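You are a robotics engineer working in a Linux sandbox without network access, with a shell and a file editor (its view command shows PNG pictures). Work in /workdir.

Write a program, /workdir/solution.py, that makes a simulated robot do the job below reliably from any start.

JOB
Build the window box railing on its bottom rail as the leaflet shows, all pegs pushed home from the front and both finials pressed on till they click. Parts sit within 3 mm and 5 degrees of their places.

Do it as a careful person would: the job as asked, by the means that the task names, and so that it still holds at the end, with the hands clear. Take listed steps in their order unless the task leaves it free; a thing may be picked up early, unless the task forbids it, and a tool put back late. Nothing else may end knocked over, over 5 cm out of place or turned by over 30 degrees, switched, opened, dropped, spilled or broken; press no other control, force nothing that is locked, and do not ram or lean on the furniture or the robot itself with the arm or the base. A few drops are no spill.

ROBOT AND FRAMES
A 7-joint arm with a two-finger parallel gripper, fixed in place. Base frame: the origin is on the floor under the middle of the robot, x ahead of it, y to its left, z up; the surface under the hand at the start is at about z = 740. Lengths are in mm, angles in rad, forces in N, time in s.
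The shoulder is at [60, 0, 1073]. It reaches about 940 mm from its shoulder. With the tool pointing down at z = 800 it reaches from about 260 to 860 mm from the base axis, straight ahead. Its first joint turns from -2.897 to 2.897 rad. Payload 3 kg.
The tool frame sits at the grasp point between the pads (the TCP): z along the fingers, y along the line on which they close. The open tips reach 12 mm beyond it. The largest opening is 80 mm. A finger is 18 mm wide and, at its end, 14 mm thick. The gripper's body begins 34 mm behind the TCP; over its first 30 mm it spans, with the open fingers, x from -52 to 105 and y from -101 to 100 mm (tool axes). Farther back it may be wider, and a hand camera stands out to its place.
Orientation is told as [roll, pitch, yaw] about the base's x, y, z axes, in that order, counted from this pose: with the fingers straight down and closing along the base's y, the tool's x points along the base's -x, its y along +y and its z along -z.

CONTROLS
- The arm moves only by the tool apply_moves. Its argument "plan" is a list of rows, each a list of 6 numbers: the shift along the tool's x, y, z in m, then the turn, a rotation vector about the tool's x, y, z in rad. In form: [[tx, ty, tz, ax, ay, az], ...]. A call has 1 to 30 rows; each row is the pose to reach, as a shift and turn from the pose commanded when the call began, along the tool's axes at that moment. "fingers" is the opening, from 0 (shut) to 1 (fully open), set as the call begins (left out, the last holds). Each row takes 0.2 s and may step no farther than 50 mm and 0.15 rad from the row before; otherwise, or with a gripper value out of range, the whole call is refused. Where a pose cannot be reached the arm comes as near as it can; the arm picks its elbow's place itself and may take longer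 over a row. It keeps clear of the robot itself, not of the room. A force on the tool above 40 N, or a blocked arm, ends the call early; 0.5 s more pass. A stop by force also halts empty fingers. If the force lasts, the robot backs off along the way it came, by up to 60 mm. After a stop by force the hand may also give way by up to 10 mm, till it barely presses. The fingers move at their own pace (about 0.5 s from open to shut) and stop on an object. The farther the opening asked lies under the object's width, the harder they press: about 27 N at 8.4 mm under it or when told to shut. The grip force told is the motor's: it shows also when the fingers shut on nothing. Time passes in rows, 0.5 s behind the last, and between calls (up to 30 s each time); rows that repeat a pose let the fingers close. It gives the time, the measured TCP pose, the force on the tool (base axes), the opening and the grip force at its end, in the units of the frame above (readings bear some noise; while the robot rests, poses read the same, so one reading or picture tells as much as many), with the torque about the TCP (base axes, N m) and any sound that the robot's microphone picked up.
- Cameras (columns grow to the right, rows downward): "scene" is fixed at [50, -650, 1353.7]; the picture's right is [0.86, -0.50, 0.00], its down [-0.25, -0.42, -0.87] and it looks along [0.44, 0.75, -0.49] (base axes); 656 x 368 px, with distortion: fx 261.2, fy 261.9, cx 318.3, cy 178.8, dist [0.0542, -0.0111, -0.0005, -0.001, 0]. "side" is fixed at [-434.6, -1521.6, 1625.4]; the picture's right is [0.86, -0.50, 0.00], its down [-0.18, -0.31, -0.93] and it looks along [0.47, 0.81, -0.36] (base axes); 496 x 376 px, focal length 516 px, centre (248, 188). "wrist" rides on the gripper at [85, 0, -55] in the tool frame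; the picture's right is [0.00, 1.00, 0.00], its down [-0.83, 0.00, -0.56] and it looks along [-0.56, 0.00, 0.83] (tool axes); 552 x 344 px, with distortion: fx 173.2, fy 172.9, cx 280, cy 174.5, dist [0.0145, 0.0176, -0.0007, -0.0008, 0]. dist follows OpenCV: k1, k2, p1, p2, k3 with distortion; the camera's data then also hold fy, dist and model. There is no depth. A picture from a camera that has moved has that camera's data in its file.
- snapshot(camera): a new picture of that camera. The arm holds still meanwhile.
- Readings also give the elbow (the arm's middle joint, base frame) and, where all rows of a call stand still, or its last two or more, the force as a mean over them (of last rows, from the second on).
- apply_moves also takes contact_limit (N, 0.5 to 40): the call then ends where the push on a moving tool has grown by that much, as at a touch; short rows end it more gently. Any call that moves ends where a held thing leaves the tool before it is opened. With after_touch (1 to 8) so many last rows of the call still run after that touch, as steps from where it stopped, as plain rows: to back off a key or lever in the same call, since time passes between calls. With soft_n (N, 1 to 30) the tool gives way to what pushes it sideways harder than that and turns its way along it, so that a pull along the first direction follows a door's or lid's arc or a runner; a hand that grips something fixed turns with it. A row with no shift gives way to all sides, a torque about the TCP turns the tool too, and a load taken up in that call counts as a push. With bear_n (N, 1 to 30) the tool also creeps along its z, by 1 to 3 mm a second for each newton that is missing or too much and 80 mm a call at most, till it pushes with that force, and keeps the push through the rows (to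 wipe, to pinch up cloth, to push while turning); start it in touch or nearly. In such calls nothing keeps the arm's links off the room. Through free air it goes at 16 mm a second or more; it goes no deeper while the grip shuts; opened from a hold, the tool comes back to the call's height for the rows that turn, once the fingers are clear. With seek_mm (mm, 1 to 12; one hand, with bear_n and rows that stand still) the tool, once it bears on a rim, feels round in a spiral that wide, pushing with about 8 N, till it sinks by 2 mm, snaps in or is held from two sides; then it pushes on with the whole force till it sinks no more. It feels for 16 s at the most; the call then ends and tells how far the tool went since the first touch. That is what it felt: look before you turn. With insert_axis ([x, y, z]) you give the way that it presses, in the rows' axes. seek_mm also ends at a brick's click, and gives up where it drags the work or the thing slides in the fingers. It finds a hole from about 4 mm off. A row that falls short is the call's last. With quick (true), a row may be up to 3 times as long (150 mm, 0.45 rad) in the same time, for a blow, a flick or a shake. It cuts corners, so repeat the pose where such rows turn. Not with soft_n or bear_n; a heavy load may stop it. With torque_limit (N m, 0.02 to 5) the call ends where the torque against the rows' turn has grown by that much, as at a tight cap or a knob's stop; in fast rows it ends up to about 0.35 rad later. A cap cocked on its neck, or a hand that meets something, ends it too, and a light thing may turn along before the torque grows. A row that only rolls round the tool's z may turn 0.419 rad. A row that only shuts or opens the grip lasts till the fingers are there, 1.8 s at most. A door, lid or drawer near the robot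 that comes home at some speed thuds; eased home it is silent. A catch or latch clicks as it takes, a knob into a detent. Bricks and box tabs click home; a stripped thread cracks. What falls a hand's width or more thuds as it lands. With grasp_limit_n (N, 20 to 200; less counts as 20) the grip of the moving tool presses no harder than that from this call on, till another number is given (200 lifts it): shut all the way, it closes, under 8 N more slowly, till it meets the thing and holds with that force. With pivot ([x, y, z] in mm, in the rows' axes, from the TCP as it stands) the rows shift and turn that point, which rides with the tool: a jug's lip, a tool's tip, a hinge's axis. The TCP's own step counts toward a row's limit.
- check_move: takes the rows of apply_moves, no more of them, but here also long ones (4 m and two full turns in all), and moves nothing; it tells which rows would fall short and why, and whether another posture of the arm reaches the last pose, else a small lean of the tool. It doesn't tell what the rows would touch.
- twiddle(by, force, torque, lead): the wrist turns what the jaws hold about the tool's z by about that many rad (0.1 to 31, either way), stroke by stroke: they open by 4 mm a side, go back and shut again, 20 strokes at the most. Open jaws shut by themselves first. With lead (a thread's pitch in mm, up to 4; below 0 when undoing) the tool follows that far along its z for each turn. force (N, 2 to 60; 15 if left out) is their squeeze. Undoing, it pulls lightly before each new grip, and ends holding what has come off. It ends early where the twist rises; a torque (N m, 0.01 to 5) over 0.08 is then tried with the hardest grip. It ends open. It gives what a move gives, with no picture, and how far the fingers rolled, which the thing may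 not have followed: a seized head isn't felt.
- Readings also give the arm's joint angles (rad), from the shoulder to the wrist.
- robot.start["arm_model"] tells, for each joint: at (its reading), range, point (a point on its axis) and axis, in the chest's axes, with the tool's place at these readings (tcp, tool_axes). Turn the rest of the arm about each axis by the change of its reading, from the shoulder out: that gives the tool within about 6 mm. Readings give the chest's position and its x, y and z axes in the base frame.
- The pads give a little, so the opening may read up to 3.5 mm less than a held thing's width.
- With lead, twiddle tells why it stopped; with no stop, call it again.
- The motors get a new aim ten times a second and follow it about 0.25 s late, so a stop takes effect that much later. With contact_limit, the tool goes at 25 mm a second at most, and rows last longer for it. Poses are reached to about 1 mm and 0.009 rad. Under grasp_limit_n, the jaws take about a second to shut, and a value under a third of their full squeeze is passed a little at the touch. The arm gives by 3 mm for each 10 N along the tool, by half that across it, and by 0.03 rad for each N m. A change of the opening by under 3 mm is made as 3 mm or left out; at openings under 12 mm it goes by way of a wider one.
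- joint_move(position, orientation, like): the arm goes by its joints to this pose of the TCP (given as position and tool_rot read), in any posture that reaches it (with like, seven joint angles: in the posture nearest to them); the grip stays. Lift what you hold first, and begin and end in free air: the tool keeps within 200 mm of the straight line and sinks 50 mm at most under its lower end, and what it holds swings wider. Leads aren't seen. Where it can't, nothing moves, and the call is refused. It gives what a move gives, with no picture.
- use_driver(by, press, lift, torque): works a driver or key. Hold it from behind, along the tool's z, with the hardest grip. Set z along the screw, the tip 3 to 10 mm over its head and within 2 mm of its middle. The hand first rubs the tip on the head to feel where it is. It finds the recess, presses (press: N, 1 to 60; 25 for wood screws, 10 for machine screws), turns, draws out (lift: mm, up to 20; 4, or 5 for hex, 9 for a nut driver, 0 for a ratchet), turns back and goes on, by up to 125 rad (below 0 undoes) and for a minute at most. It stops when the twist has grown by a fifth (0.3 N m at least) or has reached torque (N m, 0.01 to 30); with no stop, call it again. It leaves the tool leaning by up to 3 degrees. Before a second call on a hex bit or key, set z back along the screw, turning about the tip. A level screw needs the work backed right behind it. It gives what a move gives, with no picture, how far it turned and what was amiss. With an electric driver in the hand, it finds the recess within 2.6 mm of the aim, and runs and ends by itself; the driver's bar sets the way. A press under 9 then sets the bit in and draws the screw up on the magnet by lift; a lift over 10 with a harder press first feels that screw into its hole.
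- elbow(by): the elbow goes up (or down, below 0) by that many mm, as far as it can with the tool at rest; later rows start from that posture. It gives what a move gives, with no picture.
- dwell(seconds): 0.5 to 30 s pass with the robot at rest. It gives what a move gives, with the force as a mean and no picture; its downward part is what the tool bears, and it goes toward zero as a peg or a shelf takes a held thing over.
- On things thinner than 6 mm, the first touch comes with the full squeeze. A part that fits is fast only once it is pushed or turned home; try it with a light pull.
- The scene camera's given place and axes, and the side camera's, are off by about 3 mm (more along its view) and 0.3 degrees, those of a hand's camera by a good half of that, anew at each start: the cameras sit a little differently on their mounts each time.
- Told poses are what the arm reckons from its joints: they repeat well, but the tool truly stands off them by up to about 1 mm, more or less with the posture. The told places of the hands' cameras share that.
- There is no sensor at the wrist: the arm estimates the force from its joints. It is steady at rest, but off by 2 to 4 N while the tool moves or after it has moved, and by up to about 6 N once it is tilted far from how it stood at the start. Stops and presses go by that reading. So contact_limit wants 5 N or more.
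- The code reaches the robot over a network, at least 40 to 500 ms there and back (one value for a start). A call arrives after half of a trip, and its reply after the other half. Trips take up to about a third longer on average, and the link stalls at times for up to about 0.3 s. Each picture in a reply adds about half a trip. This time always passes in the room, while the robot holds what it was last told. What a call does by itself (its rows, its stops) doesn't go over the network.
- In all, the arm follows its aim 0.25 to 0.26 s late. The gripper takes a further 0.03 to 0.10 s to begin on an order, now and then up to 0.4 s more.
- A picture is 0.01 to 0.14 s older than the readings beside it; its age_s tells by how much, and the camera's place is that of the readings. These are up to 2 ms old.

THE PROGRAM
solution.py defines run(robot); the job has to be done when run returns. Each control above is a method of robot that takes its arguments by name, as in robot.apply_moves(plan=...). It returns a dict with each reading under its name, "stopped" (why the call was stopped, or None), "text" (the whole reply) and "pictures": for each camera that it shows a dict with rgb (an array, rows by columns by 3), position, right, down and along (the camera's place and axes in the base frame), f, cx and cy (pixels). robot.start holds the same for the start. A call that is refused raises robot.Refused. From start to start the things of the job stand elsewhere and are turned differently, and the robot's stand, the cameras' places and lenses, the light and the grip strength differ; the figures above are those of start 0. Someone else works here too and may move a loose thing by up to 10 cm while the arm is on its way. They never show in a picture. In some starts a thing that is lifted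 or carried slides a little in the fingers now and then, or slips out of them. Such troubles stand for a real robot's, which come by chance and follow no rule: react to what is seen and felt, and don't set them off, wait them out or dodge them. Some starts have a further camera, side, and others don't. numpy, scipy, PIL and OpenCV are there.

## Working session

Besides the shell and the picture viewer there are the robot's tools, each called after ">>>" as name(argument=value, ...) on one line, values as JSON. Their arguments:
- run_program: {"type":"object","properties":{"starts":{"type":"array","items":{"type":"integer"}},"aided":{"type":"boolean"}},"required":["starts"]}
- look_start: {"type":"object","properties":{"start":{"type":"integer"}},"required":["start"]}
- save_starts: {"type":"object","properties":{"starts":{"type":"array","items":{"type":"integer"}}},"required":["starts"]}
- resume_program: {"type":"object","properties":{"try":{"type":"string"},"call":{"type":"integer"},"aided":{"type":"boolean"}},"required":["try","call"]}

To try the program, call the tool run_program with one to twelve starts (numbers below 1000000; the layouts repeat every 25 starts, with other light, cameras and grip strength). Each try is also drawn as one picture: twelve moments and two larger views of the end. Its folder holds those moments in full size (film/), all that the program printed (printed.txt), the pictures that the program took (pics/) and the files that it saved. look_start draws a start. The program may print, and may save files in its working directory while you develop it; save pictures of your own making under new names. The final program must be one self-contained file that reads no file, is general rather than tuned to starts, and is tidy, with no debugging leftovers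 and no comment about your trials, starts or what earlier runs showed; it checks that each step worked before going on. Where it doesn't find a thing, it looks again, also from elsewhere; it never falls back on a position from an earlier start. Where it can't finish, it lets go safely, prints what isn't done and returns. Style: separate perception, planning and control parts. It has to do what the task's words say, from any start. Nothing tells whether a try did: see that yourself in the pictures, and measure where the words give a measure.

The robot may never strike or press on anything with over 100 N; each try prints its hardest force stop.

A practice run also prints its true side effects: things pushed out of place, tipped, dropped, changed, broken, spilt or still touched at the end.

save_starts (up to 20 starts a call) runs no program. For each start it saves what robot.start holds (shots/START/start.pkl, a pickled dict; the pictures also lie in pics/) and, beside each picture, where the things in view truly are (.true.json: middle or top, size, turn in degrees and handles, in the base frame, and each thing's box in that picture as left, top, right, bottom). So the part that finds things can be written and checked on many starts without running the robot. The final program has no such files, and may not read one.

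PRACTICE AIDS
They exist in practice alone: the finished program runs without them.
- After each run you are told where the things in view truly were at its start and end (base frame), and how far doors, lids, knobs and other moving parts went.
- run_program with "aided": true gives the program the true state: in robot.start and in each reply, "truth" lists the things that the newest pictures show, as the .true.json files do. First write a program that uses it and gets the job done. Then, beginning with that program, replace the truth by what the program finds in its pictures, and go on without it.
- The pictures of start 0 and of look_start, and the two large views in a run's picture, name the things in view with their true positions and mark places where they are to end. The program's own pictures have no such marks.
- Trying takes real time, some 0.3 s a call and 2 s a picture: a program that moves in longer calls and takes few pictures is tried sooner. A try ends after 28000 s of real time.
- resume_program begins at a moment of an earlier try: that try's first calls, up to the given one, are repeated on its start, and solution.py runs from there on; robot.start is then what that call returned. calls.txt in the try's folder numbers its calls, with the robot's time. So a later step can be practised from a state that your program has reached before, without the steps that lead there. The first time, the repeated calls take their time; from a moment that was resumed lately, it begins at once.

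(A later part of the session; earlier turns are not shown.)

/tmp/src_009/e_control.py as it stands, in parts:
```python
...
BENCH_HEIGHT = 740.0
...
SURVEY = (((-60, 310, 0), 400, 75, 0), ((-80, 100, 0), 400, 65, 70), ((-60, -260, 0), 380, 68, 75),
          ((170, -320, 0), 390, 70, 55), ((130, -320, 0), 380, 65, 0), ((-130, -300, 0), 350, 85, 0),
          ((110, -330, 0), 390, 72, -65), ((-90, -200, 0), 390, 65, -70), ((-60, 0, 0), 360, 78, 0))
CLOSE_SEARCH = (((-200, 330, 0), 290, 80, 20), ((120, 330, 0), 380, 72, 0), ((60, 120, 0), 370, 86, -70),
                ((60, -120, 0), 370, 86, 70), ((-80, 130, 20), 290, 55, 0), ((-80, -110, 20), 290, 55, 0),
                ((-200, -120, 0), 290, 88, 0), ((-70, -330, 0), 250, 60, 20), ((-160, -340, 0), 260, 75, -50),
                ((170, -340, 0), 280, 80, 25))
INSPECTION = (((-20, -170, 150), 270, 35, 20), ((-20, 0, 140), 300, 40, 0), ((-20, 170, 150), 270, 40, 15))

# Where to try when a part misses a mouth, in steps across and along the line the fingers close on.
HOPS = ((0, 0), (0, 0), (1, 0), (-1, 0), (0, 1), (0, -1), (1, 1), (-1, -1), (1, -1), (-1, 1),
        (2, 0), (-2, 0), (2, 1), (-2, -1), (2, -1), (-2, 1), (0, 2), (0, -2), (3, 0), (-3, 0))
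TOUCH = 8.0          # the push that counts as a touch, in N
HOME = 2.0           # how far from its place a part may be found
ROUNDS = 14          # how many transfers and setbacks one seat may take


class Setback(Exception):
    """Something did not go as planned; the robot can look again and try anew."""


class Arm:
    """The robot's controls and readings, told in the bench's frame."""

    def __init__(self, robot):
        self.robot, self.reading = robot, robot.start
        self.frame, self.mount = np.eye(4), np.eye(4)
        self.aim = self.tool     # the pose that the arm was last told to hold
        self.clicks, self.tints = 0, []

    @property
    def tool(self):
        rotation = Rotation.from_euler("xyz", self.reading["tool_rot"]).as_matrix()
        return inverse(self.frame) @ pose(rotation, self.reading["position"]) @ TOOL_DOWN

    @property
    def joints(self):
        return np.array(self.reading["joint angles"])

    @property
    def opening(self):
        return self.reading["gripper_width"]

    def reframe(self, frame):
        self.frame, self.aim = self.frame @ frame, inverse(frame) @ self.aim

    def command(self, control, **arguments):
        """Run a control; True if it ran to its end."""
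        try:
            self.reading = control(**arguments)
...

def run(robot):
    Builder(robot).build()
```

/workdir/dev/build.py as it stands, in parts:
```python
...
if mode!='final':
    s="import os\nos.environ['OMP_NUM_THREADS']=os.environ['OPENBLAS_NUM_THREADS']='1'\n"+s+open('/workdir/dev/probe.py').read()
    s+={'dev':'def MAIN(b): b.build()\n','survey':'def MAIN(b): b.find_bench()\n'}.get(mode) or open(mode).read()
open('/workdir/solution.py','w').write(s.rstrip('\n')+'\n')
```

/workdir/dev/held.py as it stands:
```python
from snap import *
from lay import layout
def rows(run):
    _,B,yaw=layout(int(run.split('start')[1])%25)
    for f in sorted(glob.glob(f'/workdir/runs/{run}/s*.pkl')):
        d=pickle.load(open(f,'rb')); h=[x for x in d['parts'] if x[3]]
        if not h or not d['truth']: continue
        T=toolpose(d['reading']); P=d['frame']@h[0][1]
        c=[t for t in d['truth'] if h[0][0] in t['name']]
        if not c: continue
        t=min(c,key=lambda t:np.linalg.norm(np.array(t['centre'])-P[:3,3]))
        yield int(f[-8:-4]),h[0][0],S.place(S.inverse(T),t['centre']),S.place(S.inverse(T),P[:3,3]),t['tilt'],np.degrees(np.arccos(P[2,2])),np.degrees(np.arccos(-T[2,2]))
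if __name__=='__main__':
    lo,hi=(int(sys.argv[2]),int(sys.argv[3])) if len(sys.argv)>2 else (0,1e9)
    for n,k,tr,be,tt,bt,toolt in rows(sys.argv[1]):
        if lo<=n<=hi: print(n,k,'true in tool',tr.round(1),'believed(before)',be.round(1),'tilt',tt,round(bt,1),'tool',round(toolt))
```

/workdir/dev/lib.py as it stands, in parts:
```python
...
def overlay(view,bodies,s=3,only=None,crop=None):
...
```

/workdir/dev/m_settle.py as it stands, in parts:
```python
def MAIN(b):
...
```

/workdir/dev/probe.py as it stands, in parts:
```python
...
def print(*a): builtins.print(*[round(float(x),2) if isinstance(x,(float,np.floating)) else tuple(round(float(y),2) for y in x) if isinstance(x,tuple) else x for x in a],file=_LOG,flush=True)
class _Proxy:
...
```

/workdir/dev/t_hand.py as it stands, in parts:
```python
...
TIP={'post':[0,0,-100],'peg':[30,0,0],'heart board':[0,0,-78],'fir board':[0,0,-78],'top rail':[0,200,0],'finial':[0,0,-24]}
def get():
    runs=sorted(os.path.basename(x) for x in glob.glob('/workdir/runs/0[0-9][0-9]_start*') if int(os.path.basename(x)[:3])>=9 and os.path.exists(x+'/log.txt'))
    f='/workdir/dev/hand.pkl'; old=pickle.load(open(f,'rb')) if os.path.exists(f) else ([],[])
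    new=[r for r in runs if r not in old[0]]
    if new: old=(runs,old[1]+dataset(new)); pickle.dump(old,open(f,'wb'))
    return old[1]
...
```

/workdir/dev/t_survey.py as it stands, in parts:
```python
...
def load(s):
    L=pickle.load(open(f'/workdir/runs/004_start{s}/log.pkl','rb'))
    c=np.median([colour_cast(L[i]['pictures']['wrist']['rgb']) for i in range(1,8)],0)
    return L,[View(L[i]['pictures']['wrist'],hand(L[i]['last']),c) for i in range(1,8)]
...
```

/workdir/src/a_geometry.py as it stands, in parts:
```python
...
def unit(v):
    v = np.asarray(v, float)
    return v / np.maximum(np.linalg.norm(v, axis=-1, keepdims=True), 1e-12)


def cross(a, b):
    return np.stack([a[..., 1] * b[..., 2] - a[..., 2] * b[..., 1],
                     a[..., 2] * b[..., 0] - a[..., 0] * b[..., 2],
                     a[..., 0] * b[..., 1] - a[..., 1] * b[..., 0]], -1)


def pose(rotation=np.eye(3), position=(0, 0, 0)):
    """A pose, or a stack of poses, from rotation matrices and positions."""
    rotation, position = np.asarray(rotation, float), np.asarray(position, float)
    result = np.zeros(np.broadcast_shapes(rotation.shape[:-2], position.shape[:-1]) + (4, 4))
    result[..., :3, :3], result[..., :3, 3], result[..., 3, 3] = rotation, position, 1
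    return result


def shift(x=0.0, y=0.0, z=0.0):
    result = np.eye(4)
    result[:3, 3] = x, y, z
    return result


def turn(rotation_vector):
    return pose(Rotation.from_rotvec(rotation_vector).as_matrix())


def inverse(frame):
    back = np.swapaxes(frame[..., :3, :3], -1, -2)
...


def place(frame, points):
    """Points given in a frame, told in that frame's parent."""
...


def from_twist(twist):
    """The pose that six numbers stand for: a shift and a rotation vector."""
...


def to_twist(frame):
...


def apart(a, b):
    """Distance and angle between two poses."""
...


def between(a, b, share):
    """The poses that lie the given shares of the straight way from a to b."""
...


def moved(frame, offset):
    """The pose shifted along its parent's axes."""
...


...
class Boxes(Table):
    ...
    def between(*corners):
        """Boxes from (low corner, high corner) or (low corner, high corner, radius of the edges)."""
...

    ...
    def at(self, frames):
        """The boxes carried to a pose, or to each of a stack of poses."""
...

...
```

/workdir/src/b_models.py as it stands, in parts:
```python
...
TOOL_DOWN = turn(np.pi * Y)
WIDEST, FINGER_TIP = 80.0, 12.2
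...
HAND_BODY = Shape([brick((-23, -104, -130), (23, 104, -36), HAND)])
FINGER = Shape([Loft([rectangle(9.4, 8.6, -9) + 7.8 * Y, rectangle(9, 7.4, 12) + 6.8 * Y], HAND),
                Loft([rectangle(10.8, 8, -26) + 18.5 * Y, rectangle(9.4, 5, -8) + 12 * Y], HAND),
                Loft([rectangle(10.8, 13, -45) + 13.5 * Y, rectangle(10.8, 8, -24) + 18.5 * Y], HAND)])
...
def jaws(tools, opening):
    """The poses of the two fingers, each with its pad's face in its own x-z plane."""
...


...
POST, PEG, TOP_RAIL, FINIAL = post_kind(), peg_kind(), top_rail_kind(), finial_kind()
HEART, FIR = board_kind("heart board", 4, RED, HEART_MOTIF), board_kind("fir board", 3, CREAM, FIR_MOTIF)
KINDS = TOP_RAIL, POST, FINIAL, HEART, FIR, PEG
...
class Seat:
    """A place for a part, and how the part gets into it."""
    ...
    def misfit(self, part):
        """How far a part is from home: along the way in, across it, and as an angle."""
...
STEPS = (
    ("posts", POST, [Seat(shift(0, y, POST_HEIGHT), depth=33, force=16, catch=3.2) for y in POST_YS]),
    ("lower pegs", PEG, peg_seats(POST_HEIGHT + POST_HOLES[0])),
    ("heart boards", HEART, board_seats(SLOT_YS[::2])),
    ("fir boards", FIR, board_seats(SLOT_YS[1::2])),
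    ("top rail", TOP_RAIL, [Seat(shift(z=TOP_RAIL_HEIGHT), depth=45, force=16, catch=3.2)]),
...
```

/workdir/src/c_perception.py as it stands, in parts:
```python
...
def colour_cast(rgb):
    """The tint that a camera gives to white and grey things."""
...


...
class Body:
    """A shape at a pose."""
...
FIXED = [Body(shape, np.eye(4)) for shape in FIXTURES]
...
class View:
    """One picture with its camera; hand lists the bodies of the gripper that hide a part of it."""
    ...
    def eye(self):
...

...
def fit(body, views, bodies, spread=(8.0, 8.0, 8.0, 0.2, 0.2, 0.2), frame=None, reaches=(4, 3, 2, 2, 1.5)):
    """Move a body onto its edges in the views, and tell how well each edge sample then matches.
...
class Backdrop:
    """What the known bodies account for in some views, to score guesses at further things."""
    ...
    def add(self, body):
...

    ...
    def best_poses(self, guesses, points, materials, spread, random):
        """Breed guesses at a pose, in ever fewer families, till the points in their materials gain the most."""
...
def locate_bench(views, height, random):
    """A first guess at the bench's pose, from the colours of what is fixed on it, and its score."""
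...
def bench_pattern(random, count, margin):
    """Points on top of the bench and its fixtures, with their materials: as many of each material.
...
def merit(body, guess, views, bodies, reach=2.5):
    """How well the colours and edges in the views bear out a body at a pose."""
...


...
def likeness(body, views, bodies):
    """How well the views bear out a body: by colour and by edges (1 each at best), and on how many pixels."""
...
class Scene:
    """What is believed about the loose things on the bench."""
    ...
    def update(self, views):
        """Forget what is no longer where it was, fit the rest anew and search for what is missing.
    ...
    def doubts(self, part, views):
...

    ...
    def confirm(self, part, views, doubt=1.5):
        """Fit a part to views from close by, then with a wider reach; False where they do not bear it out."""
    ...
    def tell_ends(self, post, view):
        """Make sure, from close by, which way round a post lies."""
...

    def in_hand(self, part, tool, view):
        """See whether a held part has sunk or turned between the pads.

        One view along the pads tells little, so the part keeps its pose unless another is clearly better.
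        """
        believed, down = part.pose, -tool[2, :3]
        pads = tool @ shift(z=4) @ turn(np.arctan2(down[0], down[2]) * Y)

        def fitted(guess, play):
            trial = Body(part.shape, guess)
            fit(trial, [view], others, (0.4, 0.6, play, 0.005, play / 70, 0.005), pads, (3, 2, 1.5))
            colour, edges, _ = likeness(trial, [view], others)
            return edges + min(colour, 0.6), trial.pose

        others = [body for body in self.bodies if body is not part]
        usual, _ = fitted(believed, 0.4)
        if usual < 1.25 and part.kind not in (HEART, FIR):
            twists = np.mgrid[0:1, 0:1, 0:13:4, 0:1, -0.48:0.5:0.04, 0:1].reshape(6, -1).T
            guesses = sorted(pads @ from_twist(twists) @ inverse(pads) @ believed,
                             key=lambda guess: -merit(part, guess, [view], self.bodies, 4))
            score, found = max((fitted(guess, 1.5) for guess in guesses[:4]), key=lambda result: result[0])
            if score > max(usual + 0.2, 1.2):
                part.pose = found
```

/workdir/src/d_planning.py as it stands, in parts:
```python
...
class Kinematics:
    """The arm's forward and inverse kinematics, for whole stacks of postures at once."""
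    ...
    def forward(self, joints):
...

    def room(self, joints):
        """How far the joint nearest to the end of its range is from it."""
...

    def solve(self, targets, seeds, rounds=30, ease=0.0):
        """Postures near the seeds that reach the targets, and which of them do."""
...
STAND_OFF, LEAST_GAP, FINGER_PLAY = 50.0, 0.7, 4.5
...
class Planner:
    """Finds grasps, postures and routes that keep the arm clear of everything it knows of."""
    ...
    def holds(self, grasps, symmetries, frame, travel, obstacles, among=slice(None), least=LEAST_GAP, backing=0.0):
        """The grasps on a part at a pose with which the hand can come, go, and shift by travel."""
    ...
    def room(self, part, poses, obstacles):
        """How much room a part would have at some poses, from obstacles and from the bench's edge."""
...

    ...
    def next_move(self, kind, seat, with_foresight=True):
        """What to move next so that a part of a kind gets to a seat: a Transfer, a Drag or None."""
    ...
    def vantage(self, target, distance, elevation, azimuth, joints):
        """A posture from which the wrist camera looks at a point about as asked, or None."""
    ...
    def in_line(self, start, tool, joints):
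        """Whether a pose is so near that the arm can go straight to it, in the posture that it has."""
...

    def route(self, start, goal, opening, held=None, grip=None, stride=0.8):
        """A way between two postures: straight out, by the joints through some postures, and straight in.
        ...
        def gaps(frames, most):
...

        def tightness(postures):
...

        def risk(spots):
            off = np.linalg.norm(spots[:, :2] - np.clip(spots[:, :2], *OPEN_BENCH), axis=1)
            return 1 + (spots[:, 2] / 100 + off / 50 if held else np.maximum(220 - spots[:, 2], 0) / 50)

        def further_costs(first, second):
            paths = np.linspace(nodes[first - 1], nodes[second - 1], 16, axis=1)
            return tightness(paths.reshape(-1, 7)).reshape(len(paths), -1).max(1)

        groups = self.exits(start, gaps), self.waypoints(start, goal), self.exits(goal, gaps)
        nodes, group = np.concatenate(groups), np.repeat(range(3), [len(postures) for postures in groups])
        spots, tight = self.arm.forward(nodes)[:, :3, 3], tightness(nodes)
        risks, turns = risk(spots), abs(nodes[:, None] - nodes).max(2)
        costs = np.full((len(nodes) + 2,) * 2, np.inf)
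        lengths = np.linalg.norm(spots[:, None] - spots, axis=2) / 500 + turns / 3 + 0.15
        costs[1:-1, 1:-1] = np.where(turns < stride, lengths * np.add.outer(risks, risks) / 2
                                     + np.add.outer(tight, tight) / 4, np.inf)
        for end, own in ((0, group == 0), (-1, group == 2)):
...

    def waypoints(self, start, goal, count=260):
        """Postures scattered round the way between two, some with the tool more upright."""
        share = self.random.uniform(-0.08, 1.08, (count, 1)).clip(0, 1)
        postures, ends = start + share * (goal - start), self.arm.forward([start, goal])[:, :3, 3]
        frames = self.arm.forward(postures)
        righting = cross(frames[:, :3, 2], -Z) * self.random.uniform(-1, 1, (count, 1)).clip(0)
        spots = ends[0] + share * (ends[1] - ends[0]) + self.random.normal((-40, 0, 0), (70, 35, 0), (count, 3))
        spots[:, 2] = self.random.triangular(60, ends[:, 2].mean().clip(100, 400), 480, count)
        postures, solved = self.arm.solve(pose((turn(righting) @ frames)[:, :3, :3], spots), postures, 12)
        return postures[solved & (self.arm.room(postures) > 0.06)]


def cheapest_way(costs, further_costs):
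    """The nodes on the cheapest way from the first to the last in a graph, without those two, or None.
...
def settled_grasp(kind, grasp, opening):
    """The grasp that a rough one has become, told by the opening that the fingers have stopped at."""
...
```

```bash
cd /workdir && python - <<'EOF'
p='src/d_planning.py'; s=open(p).read()
old=s[s.index('        groups = self.exits(start, gaps)'):s.index('    def waypoints')]
s=s.replace(old,'''        (outs, out_costs), (ins, in_costs) = self.exits(start, gaps, risk), self.exits(goal, gaps, risk)
        nodes = np.concatenate([outs, self.waypoints(start, goal), ins])
        spots, tight = self.arm.forward(nodes)[:, :3, 3], tightness(nodes)
        risks, turns = risk(spots), abs(nodes[:, None] - nodes).max(2)
        lengths = np.linalg.norm(spots[:, None] - spots, axis=2) / 500 + turns / 3 + 0.15
        costs = np.where(turns < stride, lengths * np.add.outer(risks, risks) / 2 + np.add.outer(tight, tight) / 4, np.inf)
        costs = np.pad(costs, 1, constant_values=np.inf)
        costs[0, 1:1 + len(outs)], costs[-1 - len(ins):-1, -1] = out_costs, in_costs
        way = cheapest_way(np.minimum(costs, costs.T), further_costs)
        return None if way is None else nodes[way - 1]

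    def exits(self, joints, gaps, risk):
        """A posture and those on the straight ways up from it, as far as each is free, with their costs."""
        tool, found = self.arm.forward(joints), [(joints, 0.01)]
        for way in unit([Z, 2 * Z - tool[:3, 2], Z - tool[:3, 2], Z - X, Z + X, 0.3 * Z - tool[:3, 2]]):
            frames = pose(position=np.outer(np.arange(0, 400, 8.0), way)) @ tool
            postures, solved = self.arm.solve(frames, joints, 14)
            gap = gaps(frames, 15.0)
            free = np.cumprod(solved & (self.arm.room(postures) > 0.05) & (gap > min(gap[0], 3.0) - 0.7))
            costs = np.cumsum(risk(frames[:, :3, 3]) / 60 + np.exp(-gap.clip(0) / 3))
            found += list(zip(postures, costs))[3:free.sum():4 if way[2] == 1 else 6]
        return map(np.array, zip(*found))

''')
open(p,'w').write(s)

p='src/e_control.py'; s=open(p).read()
head=s[:s.index('# Where to try when')]
body='''# Where to try when a part misses a mouth, in steps across and along the line the fingers close on.
HOPS = ((0, 0), (1, 0), (-1, 0), (0, 1), (0, -1), (2, 0), (-2, 0), (1, 1), (-1, -1), (1, -1), (-1, 1), (3, 0), (-3, 0))
TOUCH = 8.0          # the push that counts as a touch, in N
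EMPTY = 3.5          # the fingers hold nothing when they shut further than this
HOME = 2.0           # how far from its place a part may be found
ROUNDS = 16          # how many moves and setbacks one seat may take


class Setback(Exception):
    """Something did not go as planned; the robot can look again and try anew."""


class Refusal(Setback):
    """The robot would not make a move."""


class Arm:
    """The robot's controls and readings, told in the bench's frame."""

    def __init__(self, robot):
        self.robot, self.reading = robot, robot.start
        self.frame, self.mount = np.eye(4), np.eye(4)
        self.aim = self.tool     # the pose that the arm was last told to hold
        self.clicks, self.tints = 0, []

    @property
    def tool(self):
        rotation = Rotation.from_euler("xyz", self.reading["tool_rot"]).as_matrix()
        return inverse(self.frame) @ pose(rotation, self.reading["position"]) @ TOOL_DOWN

    @property
    def joints(self):
        return np.array(self.reading["joint angles"])

    @property
    def opening(self):
        return self.reading["gripper_width"]

    def reframe(self, frame):
        self.frame, self.aim = self.frame @ frame, inverse(frame) @ self.aim

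    def command(self, control, **arguments):
        """Run a control; True if it ran to its end."""
        try:
            self.reading = control(**arguments)
        except self.robot.Refused as refusal:
            raise Refusal(f"a move was refused: {refusal}") from None
        self.clicks += any(sound in str(self.reading.get("heard")) for sound in ("snap", "click"))
        return not self.reading["stopped"]

    def slide(self, target, step, **limits):
        """Go straight to a pose in rows of a given length; True unless something stops the tool."""
        distance, angle = apart(self.aim, target)
        count = 1 + int(max(distance / step, angle / 0.12))
        for poses in np.array_split(between(self.aim, target, np.arange(1, count + 1) / count), 1 + count // 31):
            rows = to_twist(inverse(self.aim) @ poses) * np.repeat([1e-3, 1], 3)
            if not self.command(self.robot.apply_moves, plan=rows.tolist(), **limits):
                line = between(self.aim, poses[-1], np.linspace(0, 1, 400))
                distance, angle = apart(self.tool, line)
                self.aim = line[np.argmin(distance + 30 * angle)] if distance.min() < 4 else self.tool
                if "left the tool" in self.reading["stopped"]:
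                    raise Setback("the part has slipped out")
                return False
            self.aim = poses[-1]
        return True

    def go(self, target, step=30.0):
        """Go straight through free air."""
        if not self.slide(target, step) or apart(self.tool, target)[0] > 12:
            raise Setback(f"the arm was stopped: {self.reading['stopped']}")

    def edge_in(self, target, distance=30.0):
        """Go straight to a pose, and the last of the way so warily that a touch does no harm."""
        before, length = self.aim, apart(self.aim, target)[0]
        if length > distance + 8:
            self.go(between(before, target, 1 - distance / length), 22.0)
        for _ in range(6):
            left = apart(self.tool, target)[0]
            if self.slide(target, 5.0, contact_limit=1.5 * TOUCH):
                return
            if left - apart(self.tool, target)[0] < 1:
                break
        self.go(between(self.aim, before, 0.5), 8.0)
        raise Setback("something is in the way")

    def line_up(self, target):
        """Go to a pose, and make up for it if the arm sags or has drifted."""
        self.go(target, 12.0)
        if apart(self.tool, target)[0] > 1.0:
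            self.go(moved(self.aim, (target - self.tool)[:3, 3] * 0.8))

    def feel(self, target, way, force, beyond=0.0):
        """Go along a way till level with a pose, or till a push bars it; gives how far short the tool stops.

        The arm sometimes feels a push where there is none, so only one that lasts counts.
        """
        short = (target - self.tool)[:3, 3] @ way
        end = moved(self.aim, (short + beyond) * way)
        for attempt in range(8):
            arrived = self.slide(end, 3.0, contact_limit=force)
            before, short = short, (target - self.tool)[:3, 3] @ way
            if arrived or short < 0.3 or (attempt and before - short < 0.8):
                break
        return short

    def swing(self, tool, joints):
        """Go by the joints to a posture."""
        told = self.frame @ tool
        orientation = Rotation.from_matrix((told @ TOOL_DOWN)[:3, :3]).as_euler("xyz")
        arrived = self.command(self.robot.joint_move, position=told[:3, 3].tolist(),
                               orientation=orientation.tolist(), like=joints.tolist())
        self.aim = tool if arrived else self.tool
        if not arrived:
            raise Setback(f"the arm was stopped: {self.reading['stopped']}")

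    def set_fingers(self, opening):
        self.command(self.robot.apply_moves, plan=[[0.0] * 6], fingers=float(np.clip(opening / WIDEST, 0, 1)))

    def view_of(self, picture):
        self.tints.append(colour_cast(picture["rgb"]))
        hand = [Body(HAND_BODY, self.tool)] + [Body(FINGER, jaw) for jaw in jaws(self.tool, self.opening)]
        view = View(picture, hand, np.median(self.tints[:12], 0))
        view.pose = inverse(self.frame) @ view.pose @ self.mount
        return view

    def look(self):
        return self.view_of(self.robot.snapshot(camera="wrist")["pictures"]["wrist"])


class Builder:
    """Carries out the leaflet's steps, checking each one."""

    def __init__(self, robot):
        self.arm = Arm(robot)
        self.random = np.random.default_rng(1)
        self.scene = Scene(self.random)
        self.planner = None
        self.held, self.grip, self.width = None, None, 0.0
        self.filled = {}          # the part that is home in each seat
        self.pressed = set()      # the seats whose parts have been pressed home
        self.disputed = []        # places where a close view did not show what the survey had found
        self.close_views = []     # such views, for the next survey

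    # ---- getting about

    def move_frame(self, bench, views=()):
        """Adopt a better pose of the bench, given in the present frame."""
        self.arm.reframe(bench)
        for view in views:
            view.reframe(bench)
        self.planner = Planner(Kinematics(self.arm.robot.start, self.arm.frame), self.scene.parts, self.random)

    def travel(self, tool, joints):
        """Take the hand, with what it holds, clear of everything to a pose in a posture near the one given."""
        arm, planner = self.arm, self.planner
        if not planner.in_line(arm.joints, tool, joints):
            for stride in (0.8, 0.8, 0.55, 0.4):
                postures = planner.route(arm.joints, planner.posture(tool, joints), arm.opening, self.held, self.grip, stride)
                if postures is not None and self.follow(postures):
                    break
            else:
                raise Setback("there is no free way for the arm")
        if self.held:
            arm.edge_in(tool)
        else:
            arm.go(tool, 22.0)

    def follow(self, postures):
        """Go along a route; False if the robot refuses a part of it."""
        frames = self.planner.arm.forward(postures)
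        if apart(self.arm.tool, frames[0])[0] > 5:
            self.arm.go(frames[0])
        try:
            for frame, posture in zip(frames[1:], postures[1:]):
                self.arm.swing(frame, posture)
        except Refusal:
            return False
        return True

    # ---- looking

    def views_from(self, viewpoints):
        """Pictures from those of some viewpoints that the empty hand can get to."""
        views = []
        for spot in viewpoints:
            if vantage := self.planner.vantage(*spot, self.arm.joints):
                with suppress(Setback):
                    self.travel(vantage.tool, vantage.joints)
                    if self.arm.opening < WIDEST - 5:
                        self.arm.set_fingers(WIDEST)
                    views.append(self.arm.look())
        if not views:
            raise Setback("the camera cannot get a view")
        return views

    def find_bench(self):
        """Find the bench, calibrate the wrist camera on it and find the things on it."""
        pictures = self.arm.robot.start["pictures"]
        views = [self.arm.view_of(pictures["wrist"]), View(pictures["scene"])]
        for _ in range(3):
            self.move_frame(locate_bench(views, BENCH_HEIGHT, self.random)[0])
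            views = self.views_from(SURVEY)
            found, _ = Backdrop(views, []).best_poses(np.eye(4)[None], *bench_pattern(self.random, 600, 12),
                                                      np.array([60, 60, 0, 0, 0, 0.12]), self.random)
            self.move_frame(found[0], views)
            bench, self.arm.mount, match = calibrate(views, FIXED)
            self.move_frame(bench)
            if match > 0.55:
                return self.take_stock(views)
            for view in views:
                view.reframe(inverse(self.arm.frame))
            self.move_frame(inverse(self.arm.frame))
            self.arm.mount = np.eye(4)
        raise Setback("the bottom rail is not found")

    def take_stock(self, views):
        """Find all the parts in some views of the whole bench, and look more closely for any that are not seen."""
        self.scene.update(views)
        if any(map(self.scene.missing, KINDS)):
            self.scene.update(views + self.views_from(CLOSE_SEARCH))
        for seat, part in list(self.filled.items()):
            if part not in self.scene.parts:
                del self.filled[seat]

    def survey(self):
        close_views, self.close_views = self.close_views, []
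        self.take_stock(self.views_from(SURVEY) + close_views)

    def check(self, part):
        """See where a part is: from where the hand stands or, failing that, from two more sides."""
        if not self.scene.confirm(part, [self.arm.look()]):
            spots = [(part.pose[:3, 3], 210, 55, azimuth) for azimuth in (-30, 30)]
            if not self.scene.confirm(part, self.views_from(spots)):
                self.scene.parts.remove(part)
                raise Setback(f"the {part.kind.name} is not where it should be")

    def recheck(self, part):
        """Look at a part just before taking it; one that a second survey found at the same place is trusted."""
        view, spot = self.arm.look(), part.pose[:3, 3]
        if self.scene.confirm(part, [view]):
            if part.kind is POST:
                self.scene.tell_ends(part, view)
        elif all(np.linalg.norm(spot - other) > 4 for other in self.disputed):
            self.disputed.append(spot)
            self.close_views = [view]
            self.scene.parts.remove(part)
            raise Setback(f"the {part.kind.name} is not where it was")

    # ---- handling

    def pick(self, transfer):
        """Take a part up; False if it lies otherwise than was planned for."""
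        arm, part, hold, planned = self.arm, transfer.part, transfer.pick, transfer.part.pose
        grasp = inverse(planned) @ hold.tool
        arm.set_fingers(self.planner.opening(hold.tool, hold.width, part))
        self.travel(hold.tool @ shift(z=-STAND_OFF), hold.joints)
        self.recheck(part)
        distance, angle = apart(planned, part.pose)
        if distance > 4 or angle > 0.1:
            return False
        tool = part.pose @ grasp
        arm.line_up(tool @ shift(z=-26))
        if arm.feel(tool, tool[:3, 2], TOUCH) > 2.5:
            self.let_go(arm.opening)
            raise Setback(f"the fingers met something at the {part.kind.name}")
        arm.set_fingers(0)
        if -4 < arm.opening - hold.width < 2:
            grasp = grasp @ from_twist(to_twist(inverse(tool) @ arm.tool) * [1, 0, 1, 0, 1, 0])
        elif transfer.seat is None and 6 < arm.opening < hold.width:
            grasp = settled_grasp(part.kind, grasp, arm.opening)
        else:
            self.let_go(max(hold.width, arm.opening) + 8)
            raise Setback(f"the fingers missed the {part.kind.name}")
        self.held, self.grip, self.width = part, inverse(grasp), arm.opening + 0.7
        arm.go(moved(arm.aim, transfer.lift), 8.0)
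        return True

    def let_go(self, opening):
        """Open the fingers and draw them back."""
        self.arm.set_fingers(opening)
        self.held = None
        self.arm.go(self.arm.aim @ shift(z=-STAND_OFF), 10.0)

    def check_grip(self):
        """See how the held part sits in the fingers now; True if it has not shifted."""
        arm, part = self.arm, self.held
        if abs(arm.opening + 0.7 - self.width) > 3:
            self.width = arm.opening + 0.7
            raise Setback(f"the {part.kind.name} has slipped")
        part.pose = believed = arm.tool @ self.grip
        self.scene.in_hand(part, arm.tool, arm.look())
        self.grip = inverse(arm.tool) @ part.pose
        return part.pose is believed

    def bring(self, seat, joints):
        """Carry the held part to the mouth of a seat; gives the pose that the part is to be let go at."""
        for _ in range(3):
            put = self.planner.put(self.held, self.grip, self.width, seat, joints)
            if put is None:
                break
            goal, joints = put.tool @ self.grip, put.joints
            self.travel(moved(put.tool, seat.travel), put.joints)
            if self.check_grip() or not seat.depth:
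                return goal if seat.depth else put.tool @ self.grip
        raise Setback(f"the {self.held.kind.name} cannot be put in with this grip")

    def insert(self, seat, goal):
        """Feel for a seat's mouth with the held part and push it in; gives how far short of the goal it stops."""
        arm, stroke, beyond = self.arm, seat.depth - seat.short, 0.0 if seat.short else 3.0
        across, back = unit(cross(arm.tool[:3, 1], seat.way)), seat.travel
        for hop in seat.catch * np.array(HOPS) @ [across, cross(seat.way, across)]:
            tool = moved(goal, hop) @ inverse(self.grip)
            arm.line_up(moved(tool, back))
            short = arm.feel(tool, seat.way, TOUCH, beyond)
            if 1.5 < short < stroke - 2.5:
                short = arm.feel(tool, seat.way, seat.force, beyond)
            if short < max(5.0, 0.5 * stroke):
                return max(short, 0.0)
            back = -(max(short, stroke) + 6) * seat.way
            arm.go(moved(arm.aim, back + short * seat.way), 8.0)
        raise Setback(f"the {self.held.kind.name} does not go in")

    def put(self, seat, joints):
        """Put the held part in a seat or on the bench, and see that it stays."""
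        arm, part = self.arm, self.held
        goal, clicks = self.bring(seat, joints), arm.clicks
        if seat.depth:
            part.pose = moved(goal, -self.insert(seat, goal) * seat.way)
        else:
            arm.feel(goal @ inverse(self.grip), seat.way, TOUCH, 3.0)
            part.pose = moved(arm.tool @ self.grip, (goal - arm.tool @ self.grip)[2, 3] * Z)
        self.pressed.discard(seat)
        if seat.clicks and arm.clicks > clicks:
            self.pressed.add(seat)
        self.let_go(self.planner.opening(arm.tool, self.width, part))
        self.check(part)

    def set_down(self):
        """Put the held part on a free spot."""
        plan = self.planner.set_down(self.held, self.grip, self.width, self.arm.joints)
        if plan is None:
            raise Setback(f"there is no place for the {self.held.kind.name}")
        try:
            self.put(plan[0], plan[1].joints)
        except Setback:
            self.planner.shunned.append(plan[1].tool)
            raise

    def transfer(self, transfer):
        """Take a part to its next place; a grasp that leads to a setback is shunned from then on."""
        hold = transfer.pick
        try:
            if self.pick(transfer):
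                hold = transfer.put or hold
                self.check_grip()
                if transfer.seat:
                    self.put(transfer.seat, hold.joints)
                else:
                    self.set_down()
        except Setback:
            self.planner.shunned.append(hold.tool)
            raise

    def drag(self, drag):
        """Bear on a part with the shut fingertips and draw it over the bench."""
        arm, part, tool = self.arm, drag.part, drag.touch.tool
        self.planner.shunned.append(tool)
        arm.set_fingers(0)
        self.travel(moved(tool, 25 * Z), drag.touch.joints)
        arm.line_up(moved(tool, 12 * Z))
        arm.feel(tool, -Z, TOUCH, 3.0)
        arm.slide(moved(arm.aim, -1.5 * Z), 3.0)
        arm.slide(moved(arm.aim, drag.stroke), 4.0, contact_limit=25.0)
        part.pose = moved(part.pose, (arm.tool - tool)[:3, 3] * [1, 1, 0])
        arm.go(moved(arm.aim, 25 * Z), 8.0)
        self.check(part)

    def press(self, part, seat, forces):
        """Press a part home with the shut fingertips, ever harder."""
        arm, gap = self.arm, max(seat.misfit(part)[0], 0.0)
        home = Seat(moved(seat.pose, (part.pose - seat.pose)[:3, 3] + gap * seat.way), seat.way, hover=8.0)
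        hold = self.planner.press(part, home, gap, arm.joints)
        if hold is None:
            raise Setback(f"the {part.kind.name} cannot be pressed")
        start, clicks = moved(hold.tool, -(gap + home.hover) * seat.way), arm.clicks
        arm.set_fingers(0)
        self.travel(start @ shift(z=-20), hold.joints)
        arm.line_up(start)
        end = moved(arm.aim, (gap + home.hover + 20) * seat.way)
        for force in forces:
            arm.slide(end, 2.0, contact_limit=force)
            if seat.clicks and arm.clicks > clicks:
                break
        short = max((hold.tool - arm.tool)[:3, 3] @ seat.way, 0.0)
        part.pose = moved(part.pose, (gap - short) * seat.way)
        if arm.clicks > clicks or not seat.clicks:
            self.pressed.add(seat)
        arm.go(start, 8.0)
        arm.go(start @ shift(z=-STAND_OFF), 15.0)
        arm.set_fingers(40)
        self.check(part)

    def free_hand(self):
        """Set down whatever the fingers still hold; True if they are empty then."""
        for _ in range(5):
            with suppress(Setback):
                if self.held:
                    self.arm.set_fingers(0)
                if self.held and self.arm.opening < EMPTY:
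                    self.scene.parts.remove(self.held)
                    self.held = None
                if self.held:
                    self.set_down()
        return not self.held

    # ---- the job

    def advance(self, kind, seat, round_number):
        """Do the next thing toward filling a seat."""
        part = next((part for part in self.scene.parts if part.kind is kind and seat.holds(part)), None)
        if part is None:
            move = self.planner.next_move(kind, seat, round_number < ROUNDS / 2)
            if move is None:
                raise Setback(f"no {kind.name} can be brought in")
            return self.drag(move) if isinstance(move, Drag) else self.transfer(move)
        if seat.presses and seat not in self.pressed:
            return self.press(part, seat, seat.presses)
        if seat.misfit(part)[0] > HOME:
            self.press(part, seat, (18, 30, 40) if seat.presses else (15, 25))
        if seat.misfit(part)[0] < HOME + 0.8:
            part.built, self.filled[seat] = True, part

    def inspect(self):
        """Look over what has been built, and open the seats again whose parts are not home."""
        views = self.views_from(INSPECTION)
        for seat, part in list(self.filled.items()):
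            if self.scene.doubts(part, views) or (self.scene.confirm(part, views, 1.0) and seat.misfit(part)[0] > HOME + 0.8):
                part.built = False
                del self.filled[seat]

    def open_seats(self):
        return [(name, kind, seat) for name, kind, seats in STEPS for seat in seats if seat not in self.filled]

    def build(self):
        self.find_bench()
        rounds = Counter()
        while self.open_seats():
            _, kind, seat = self.open_seats()[0]
            rounds[seat] += 1
            if rounds[seat] > ROUNDS:
                raise Setback(f"a {kind.name} could not be put in its place")
            try:
                self.advance(kind, seat, rounds[seat])
                if not self.open_seats():
                    self.inspect()
            except Setback:
                holding = self.held
                if not self.free_hand():
                    raise
                if holding not in self.scene.parts:
                    self.survey()

    def leave(self):
        """Let go safely, take the hand clear, and tell what is not done."""
        with suppress(Setback):
            if self.planner and self.free_hand():
                self.views_from(SURVEY[-1:])
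        undone = Counter(name for name, _, _ in self.open_seats())
        print("Not done:", ", ".join(f"{name} ({count} not in place)" for name, count in undone.items()))


def run(robot):
    builder = Builder(robot)
    try:
        builder.build()
    except Setback as setback:
        print(f"Giving up: {setback}.")
        builder.leave()
    else:
        print("The railing is built.")
'''
open(p,'w').write(head+body)

p='dev/probe.py'; s=open(p).read()
s=s[:s.index('def run(robot):')]+'''def _wrap(cls,name,after=None,before=None):
    f=getattr(cls,name)
    def g(self,*a,**k):
        c=before(self,*a,**k) if before else None
        r=f(self,*a,**k)
        if after: after(self,r,c,*a,**k)
        return r
    setattr(cls,name,g)
_i=lambda v:np.round(v).astype(int).tolist()
_tw=lambda a,b:(to_twist(inverse(a)@b)*[1,1,1,57.3,57.3,57.3]).round(1)
_lk=lambda p,v,s:'%.2f %.2f %d'%likeness(p,v,s.bodies)
def _cf(s,r,c,p,v,*a):
    t=_tw(c,p.pose); print('  confirm' if r and abs(t[:3]).max()<2.5 else 'CONFIRM',p.kind.name,r,t,_lk(p,v,s))
_wrap(Scene,'confirm',_cf,lambda s,p,*a:p.pose)
_wrap(Scene,'in_hand',lambda s,r,c,p,T,v:print('  grip' if p.pose is c else 'GRIP SHIFT',_tw(np.eye(4),inverse(T)@p.pose@inverse(c)@T),_lk(p,[v],s)),lambda s,p,*a:p.pose)
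_wrap(Planner,'next_move',lambda s,r,c,*a:print('move',type(r).__name__,*([r.part.kind.name,_i(r.part.pose[:3,3]),_i(r.stroke) if isinstance(r,Drag) else r.seat and _i(r.seat.pose[:3,3]),r.cost,'t',_P.b.arm.reading['time']] if r else [])))
_wrap(Builder,'insert',lambda s,r,c,*a:print('  inserted' if _N[0]-c<9 else 'INSERTED',r,'calls',_N[0]-c),lambda *a:_N[0])
_wrap(Builder,'press',lambda s,r,c,p,seat,f:print('  pressed',seat.misfit(p),seat in s.pressed))
_wrap(Builder,'inspect',lambda s,*a:print('inspected',[(p.kind.name[:3],)+tuple(np.round(np.multiply(seat.misfit(p),[1,1,57.3]),1).tolist()) for seat,p in s.filled.items() if np.abs(np.multiply(seat.misfit(p),[1,1,20])).max()>1.2],len(s.filled)))
_cal=calibrate
def calibrate(*a):
    r=_cal(*a); print('bench',r[2],to_twist(r[1])); return r
def _sb(self,m): Exception.__init__(self,m); print('SETBACK',m[:150],'#',_N[0])
Setback.__init__=_sb
_B=Builder; _run=run
def Builder(robot):
    _P.b=_B(_P); MAIN(_P.b); return _P.b
def run(robot):
    global _P
    _P=_Proxy(robot)
    try: _run(_P)
    except Exception: print(traceback.format_exc()); builtins.print(traceback.format_exc()[-300:])
    print('END',round(time.time()-_T0),'cpu',round(time.process_time()),'t',_P.b.arm.reading['time'])
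'''
open(p,'w').write(s)
p='dev/build.py'; s=open(p).read()
s=s.replace("{'dev':'def MAIN(b): b.build()\\n','survey':'def MAIN(b): b.find_bench()\\n'}","{'dev':'def MAIN(b): pass\\n','survey':'def MAIN(b): b.build=b.find_bench\\n'}")
open(p,'w').write(s)
EOF
cat dev/build.py | tail -3; cd dev; sed -n '/def load/,/return/p' held.py; cat t_hand2.py | head -30
```

```text
    s="import os\nos.environ['OMP_NUM_THREADS']=os.environ['OPENBLAS_NUM_THREADS']='1'\n"+s+open('/workdir/dev/probe.py').read()
    s+={'dev':'def MAIN(b): pass\n','survey':'def MAIN(b): b.build=b.find_bench\n'}.get(mode) or open(mode).read()
open('/workdir/solution.py','w').write(s.rstrip('\n')+'\n')
from t_hand import *
rng=np.random.default_rng(0); R=[]; only=sys.argv[1] if len(sys.argv)>1 else ''
if len(sys.argv)>2: S.PEN[:]=eval(sys.argv[2])
for run,n,name,grip,k in get():
    if only not in name: continue
    d,v,T,parts,held=load(run,n); sc=S.Scene(np.random.default_rng(1)); sc.parts=parts
    for amp in (0,1):
        g=T[2,:3]*[1,0,1]; c=rng.integers(3); tw=np.r_[g*rng.uniform(2,8)*(c!=0),0,rng.choice([-1,1])*rng.uniform(.04,.2)*(c!=1),0]*amp
        if name=='top rail': tw[4]*=.3
        P0=held.pose=T@S.shift(z=4)@S.from_twist(tw)@S.shift(z=-4)@grip
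        sc.in_hand(held,T,v,d['reading']['gripper_width']); gain,*poses=sc.info
        def err(P):
            e=S.inverse(grip)[:3,:3]@(S.place(S.inverse(T)@P,TIP[name])-S.place(grip,TIP[name]))
            return (np.linalg.norm(e[1:]),abs(e[0])) if name=='peg' else (np.linalg.norm(e[:2]),abs(e[2]))
        R.append((run,n,name,k,amp,gain,*[x for P in [P0]+poses for x in err(P)]))
pickle.dump(R,open('/tmp/h2.pkl','wb'))
for name in ('post','peg','board','rail','finial'):
    for amp in (0,1):
        r=np.array([x[5:] for x in R if name in x[2] and x[4]==amp]); q=lambda c:np.percentile(r[:,c],[50,80,95,100]).round(1)
        if len(r): print(name,amp,len(r),'gain',q(0).round(),'mid',q(5),q(6),'fit',q(7),q(8))
```

```bash
cd /workdir && python - <<'EOF'
p='src/e_control.py'; s=open(p).read()
s=s.replace('''            if self.check_grip() or not seat.depth:
                return goal if seat.depth else put.tool @ self.grip
''','''            if not seat.depth or self.check_grip():
                return goal
''')
open(p,'w').write(s)
EOF
cat > dev/t_hand2.py <<'EOF'
from t_hand import *
rng=np.random.default_rng(0); R=[]; only=sys.argv[1] if len(sys.argv)>1 else ''; t0=time.time()
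for run,n,name,grip,k in get():
    if only not in name or 'board' in name: continue
    d,v,T,parts,held=load(run,n); sc=S.Scene(np.random.default_rng(1)); sc.parts=parts
    for amp in (0,1):
        g=T[2,:3]*[1,0,1]; c=rng.integers(3); tw=np.r_[g*rng.uniform(2,8)*(c!=0),0,rng.choice([-1,1])*rng.uniform(.06,.25)*(c!=1),0]*amp
        if name=='top rail': tw[4]*=.3
        P0=held.pose=T@S.shift(z=4)@S.from_twist(tw)@S.shift(z=-4)@grip
        l0=S.likeness(held,[v],sc.bodies)
        sc.in_hand(held,T,v)
        def err(P):
            e=S.inverse(grip)[:3,:3]@(S.place(S.inverse(T)@P,TIP[name])-S.place(grip,TIP[name]))
            return (np.linalg.norm(e[1:]),abs(e[0])) if name=='peg' else (np.linalg.norm(e[:2]),abs(e[2]))
        R.append((run,n,name,k,amp,held.pose is not P0,*err(P0),*err(held.pose),l0[1]+min(l0[0],.6)))
        if not amp and held.pose is not P0: print('false?',R[-1][:4],np.round(R[-1][8:],1))
for name in ('post','peg','rail','finial'):
    for amp in (0,1):
        r=np.array([x[5:] for x in R if name in x[2] and x[4]==amp],float)
        if len(r): a=r[r[:,0]>0]; print(name,amp,len(r),'usual',np.percentile(r[:,5],[0,20,50,80]),'accepted',len(a),'side before',a[:,1].round(),'after',a[:,3].round(1))
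print(time.time()-t0)
EOF
cd dev; python t_hand2.py
```

```text
false? ('009_start1', 168, 'peg', 2) [2.  0.2 1.1]
false? ('009_start1', 208, 'peg', 2) [25.3  6.9  1. ]
false? ('009_start1', 210, 'peg', 3) [24.   6.3  1.1]
false? ('009_start10', 129, 'peg', 1) [4.  0.6 1.1]
post 0 17 usual [0.77 1.04 1.14 1.22] accepted 0 side before [] after []
post 1 17 usual [-0.7   0.58  0.81  0.95] accepted 10 side before [21. 21. 41.  0.  0. 34. 23.  3. 34. 14.] after [1.9 1.9 0.6 0.9 0.6 1.5 5.5 0.5 0.7 0.8]
peg 0 35 usual [0.79 1.04 1.18 1.29] accepted 4 side before [0. 0. 0. 0.] after [ 2.  25.3 24.   4. ]
peg 1 35 usual [-0.47  0.77  0.9   1.06] accepted 23 side before [ 5. 10.  4.  1.  4.  5.  7. 14. 11.  4.  8. 17. 12.  4. 10. 12. 11. 11.  5. 15.  4.  8.  6.] after [ 0.3  2.2  0.3  2.1 25.5  1.1  1.2  5.1  1.2  1.9  1.6  0.9  5.6 25.1  0.4  1.4  1.2  1.1  0.6  0.9  0.6  0.9  0.9]
rail 0 8 usual [0.61 0.66 0.88 1.18] accepted 0 side before [] after []
rail 1 8 usual [0.35 0.5  0.62 0.78] accepted 7 side before [0. 0. 0. 1. 0. 0. 0.] after [0.8 0.6 1.4 1.  0.4 0.2 0.6]
finial 0 14 usual [1.12 1.22 1.29 1.4 ] accepted 0 side before [] after []
finial 1 14 usual [0.44 0.73 0.97 1.09] accepted 10 side before [3. 4. 6. 3. 0. 2. 4. 3. 4. 4.] after [0.8 0.8 0.6 0.4 0.7 1.  0.2 0.2 1.  0.4]
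140.38829016685486
```

```bash
cd /workdir/dev; cat > t_hand3.py <<'EOF'
from t_hand import *
ims=[]
for run,n,name,grip,k in get():
    if f'{run[4:]}:{n}' not in sys.argv[1:]: continue
    d,v,T,parts,held=load(run,n); sc=S.Scene(np.random.default_rng(1)); sc.parts=parts
    held.pose=T@grip; c=(held.pose[:3,3],420,420)
    a=overlay(v,sc.bodies,5,[held],c); l0=S.likeness(held,[v],sc.bodies); sc.in_hand(held,T,v); b=overlay(v,sc.bodies,5,[held],c)
    print(run,n,np.round(l0,2),np.round(S.likeness(held,[v],sc.bodies),2),S.to_twist(S.inverse(T)@held.pose@S.inverse(grip)),'tool z',T[:3,2],'peg x in tool',grip[:3,0])
    ims.append(np.vstack([a,b]))
cv2.imwrite('/workdir/v/a.png',np.hstack(ims))
EOF
python t_hand3.py start1:168 start1:208 start10:129
```

```text
009_start1 168 [  1.     0.52 826.  ] [  1.     0.79 867.  ] [ 0.22  0.11  0.37 -0.   -0.04 -0.  ] tool z [ 0.25  0.48 -0.84] peg x in tool [-0.97  0.    0.26]
009_start1 208 [  0.92   0.43 737.  ] [  0.99   0.82 666.  ] [-1.64 -0.16  0.82 -0.    0.47 -0.  ] tool z [ 0.34  0.   -0.94] peg x in tool [-0.94  0.    0.34]
009_start10 129 [  0.35   0.74 757.  ] [  0.51   0.81 683.  ] [-0.65  0.19 -0.78 -0.    0.09 -0.  ] tool z [ 0.33  0.32 -0.89] peg x in tool [-0.94  0.    0.34]
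```

View /workdir/v/a.png

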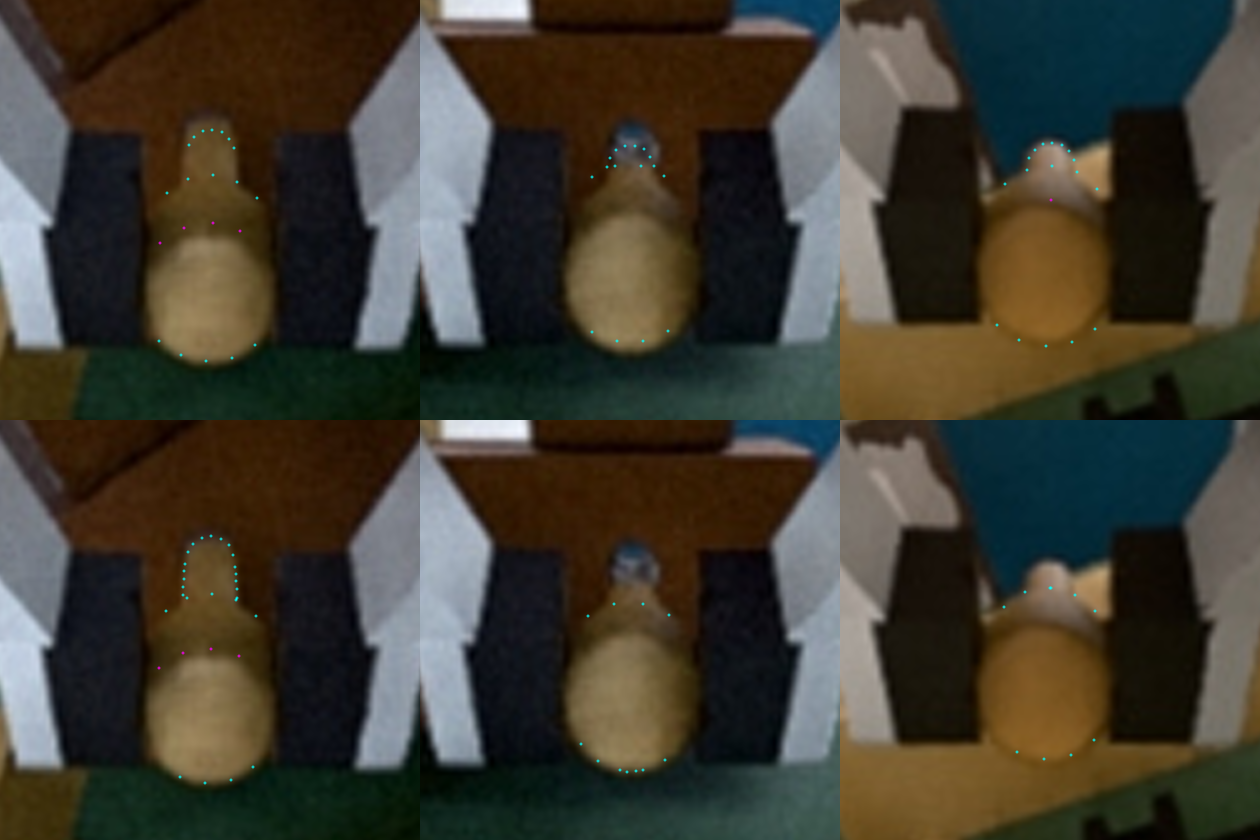

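```bash
cd /workdir && python - <<'EOF'
p='src/c_perception.py'; s=open(p).read()
i=s.index("        believed, down = part.pose, -tool[2, :3]")
s=s[:i]+'''        believed, down = part.pose, -tool[2, :3]
        pads = tool @ shift(z=4) @ turn(np.arctan2(down[0], down[2]) * Y)
        others = [body for body in self.bodies if body is not part]

        def unlikeliness(guess):
            distance, angle = apart(pads, guess @ inverse(believed) @ pads)
            return distance / 100 + angle / 2

        def worth(guess, reach):
            return merit(part, guess, [view], self.bodies, reach) - 400 * unlikeliness(guess)

        def fitted(guess, play):
            trial = Body(part.shape, guess)
            fit(trial, [view], others, (0.4, 0.6, play, 0.005, play / 70, 0.005), pads, (3, 2, 1.5))
            colour, edges, _ = likeness(trial, [view], others)
            return edges + min(colour, 0.6) - unlikeliness(trial.pose), trial.pose

        usual, near = fitted(believed, 0.4)
        if usual < 1.2 and part.kind not in (HEART, FIR):
            twists = np.mgrid[0:1, 0:1, 0:13:4, 0:1, -0.48:0.5:0.04, 0:1].reshape(6, -1).T
            guesses = sorted(pads @ from_twist(twists) @ inverse(pads) @ believed, key=lambda guess: -worth(guess, 4))
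            score, found = max((fitted(guess, 1.5) for guess in guesses[:4]), key=lambda result: result[0])
            if score > max(usual + 0.15, 1.05) and worth(found, 2) > worth(near, 2):
                part.pose = found


'''
open(p,'w').write(s)
p='src/e_control.py'; s=open(p).read()
s=s.replace("arm.feel(goal @ inverse(self.grip), seat.way, TOUCH, 3.0)","arm.feel(goal @ inverse(self.grip), seat.way, TOUCH, 25.0)")
open(p,'w').write(s)
EOF
cd dev; (python t_hand2.py peg > /tmp/a.txt & for k in post rail finial; do python t_hand2.py $k; done; wait; cat /tmp/a.txt)
```

```text
post 0 17 usual [0.77 1.04 1.14 1.22] accepted 0 side before [] after []
post 1 17 usual [-0.7   0.53  0.81  0.95] accepted 9 side before [21. 21. 30. 12.  0.  6. 28.  5. 20.] after [1.9 1.9 0.7 1.2 0.3 1.4 3.6 3.3 0.7]
52.66690468788147
rail 0 8 usual [0.61 0.66 0.88 1.18] accepted 0 side before [] after []
rail 1 8 usual [0.12 0.65 0.72 0.74] accepted 7 side before [0. 0. 0. 0. 0. 0. 1.] after [0.3 0.  1.4 1.2 0.4 0.2 0.1]
52.4172625541687
finial 0 14 usual [1.12 1.22 1.29 1.4 ] accepted 0 side before [] after []
finial 1 14 usual [0.57 0.59 0.99 1.11] accepted 11 side before [0. 4. 5. 0. 0. 5. 2. 0. 0. 7. 0.] after [0.6 0.6 0.8 1.1 0.2 0.2 1.  0.5 1.  3.3 4. ]
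10.968867778778076
false? ('009_start1', 168, 'peg', 2) [2.  0.2 1.1]
false? ('009_start1', 208, 'peg', 2) [2.3 0.1 1. ]
false? ('009_start1', 210, 'peg', 3) [1.6 0.  1.1]
false? ('009_start10', 129, 'peg', 1) [4.  0.6 1.1]
peg 0 35 usual [0.79 1.04 1.18 1.29] accepted 4 side before [0. 0. 0. 0.] after [2.  2.3 1.6 4. ]
peg 1 35 usual [-0.43  0.66  0.85  1.08] accepted 24 side before [ 6. 15. 10.  4.  5.  5.  9.  4.  5. 14.  7.  5.  5.  5.  6. 15.  6.  4. 10.  3.  7.  5. 11. 10.] after [0.1 1.9 0.4 1.9 1.6 1.1 1.4 0.3 1.3 0.9 1.1 1.6 3.5 1.5 1.2 0.1 0.4 0.6 1.  2.5 0.4 0.4 2.3 0.9]
26.457938194274902
```

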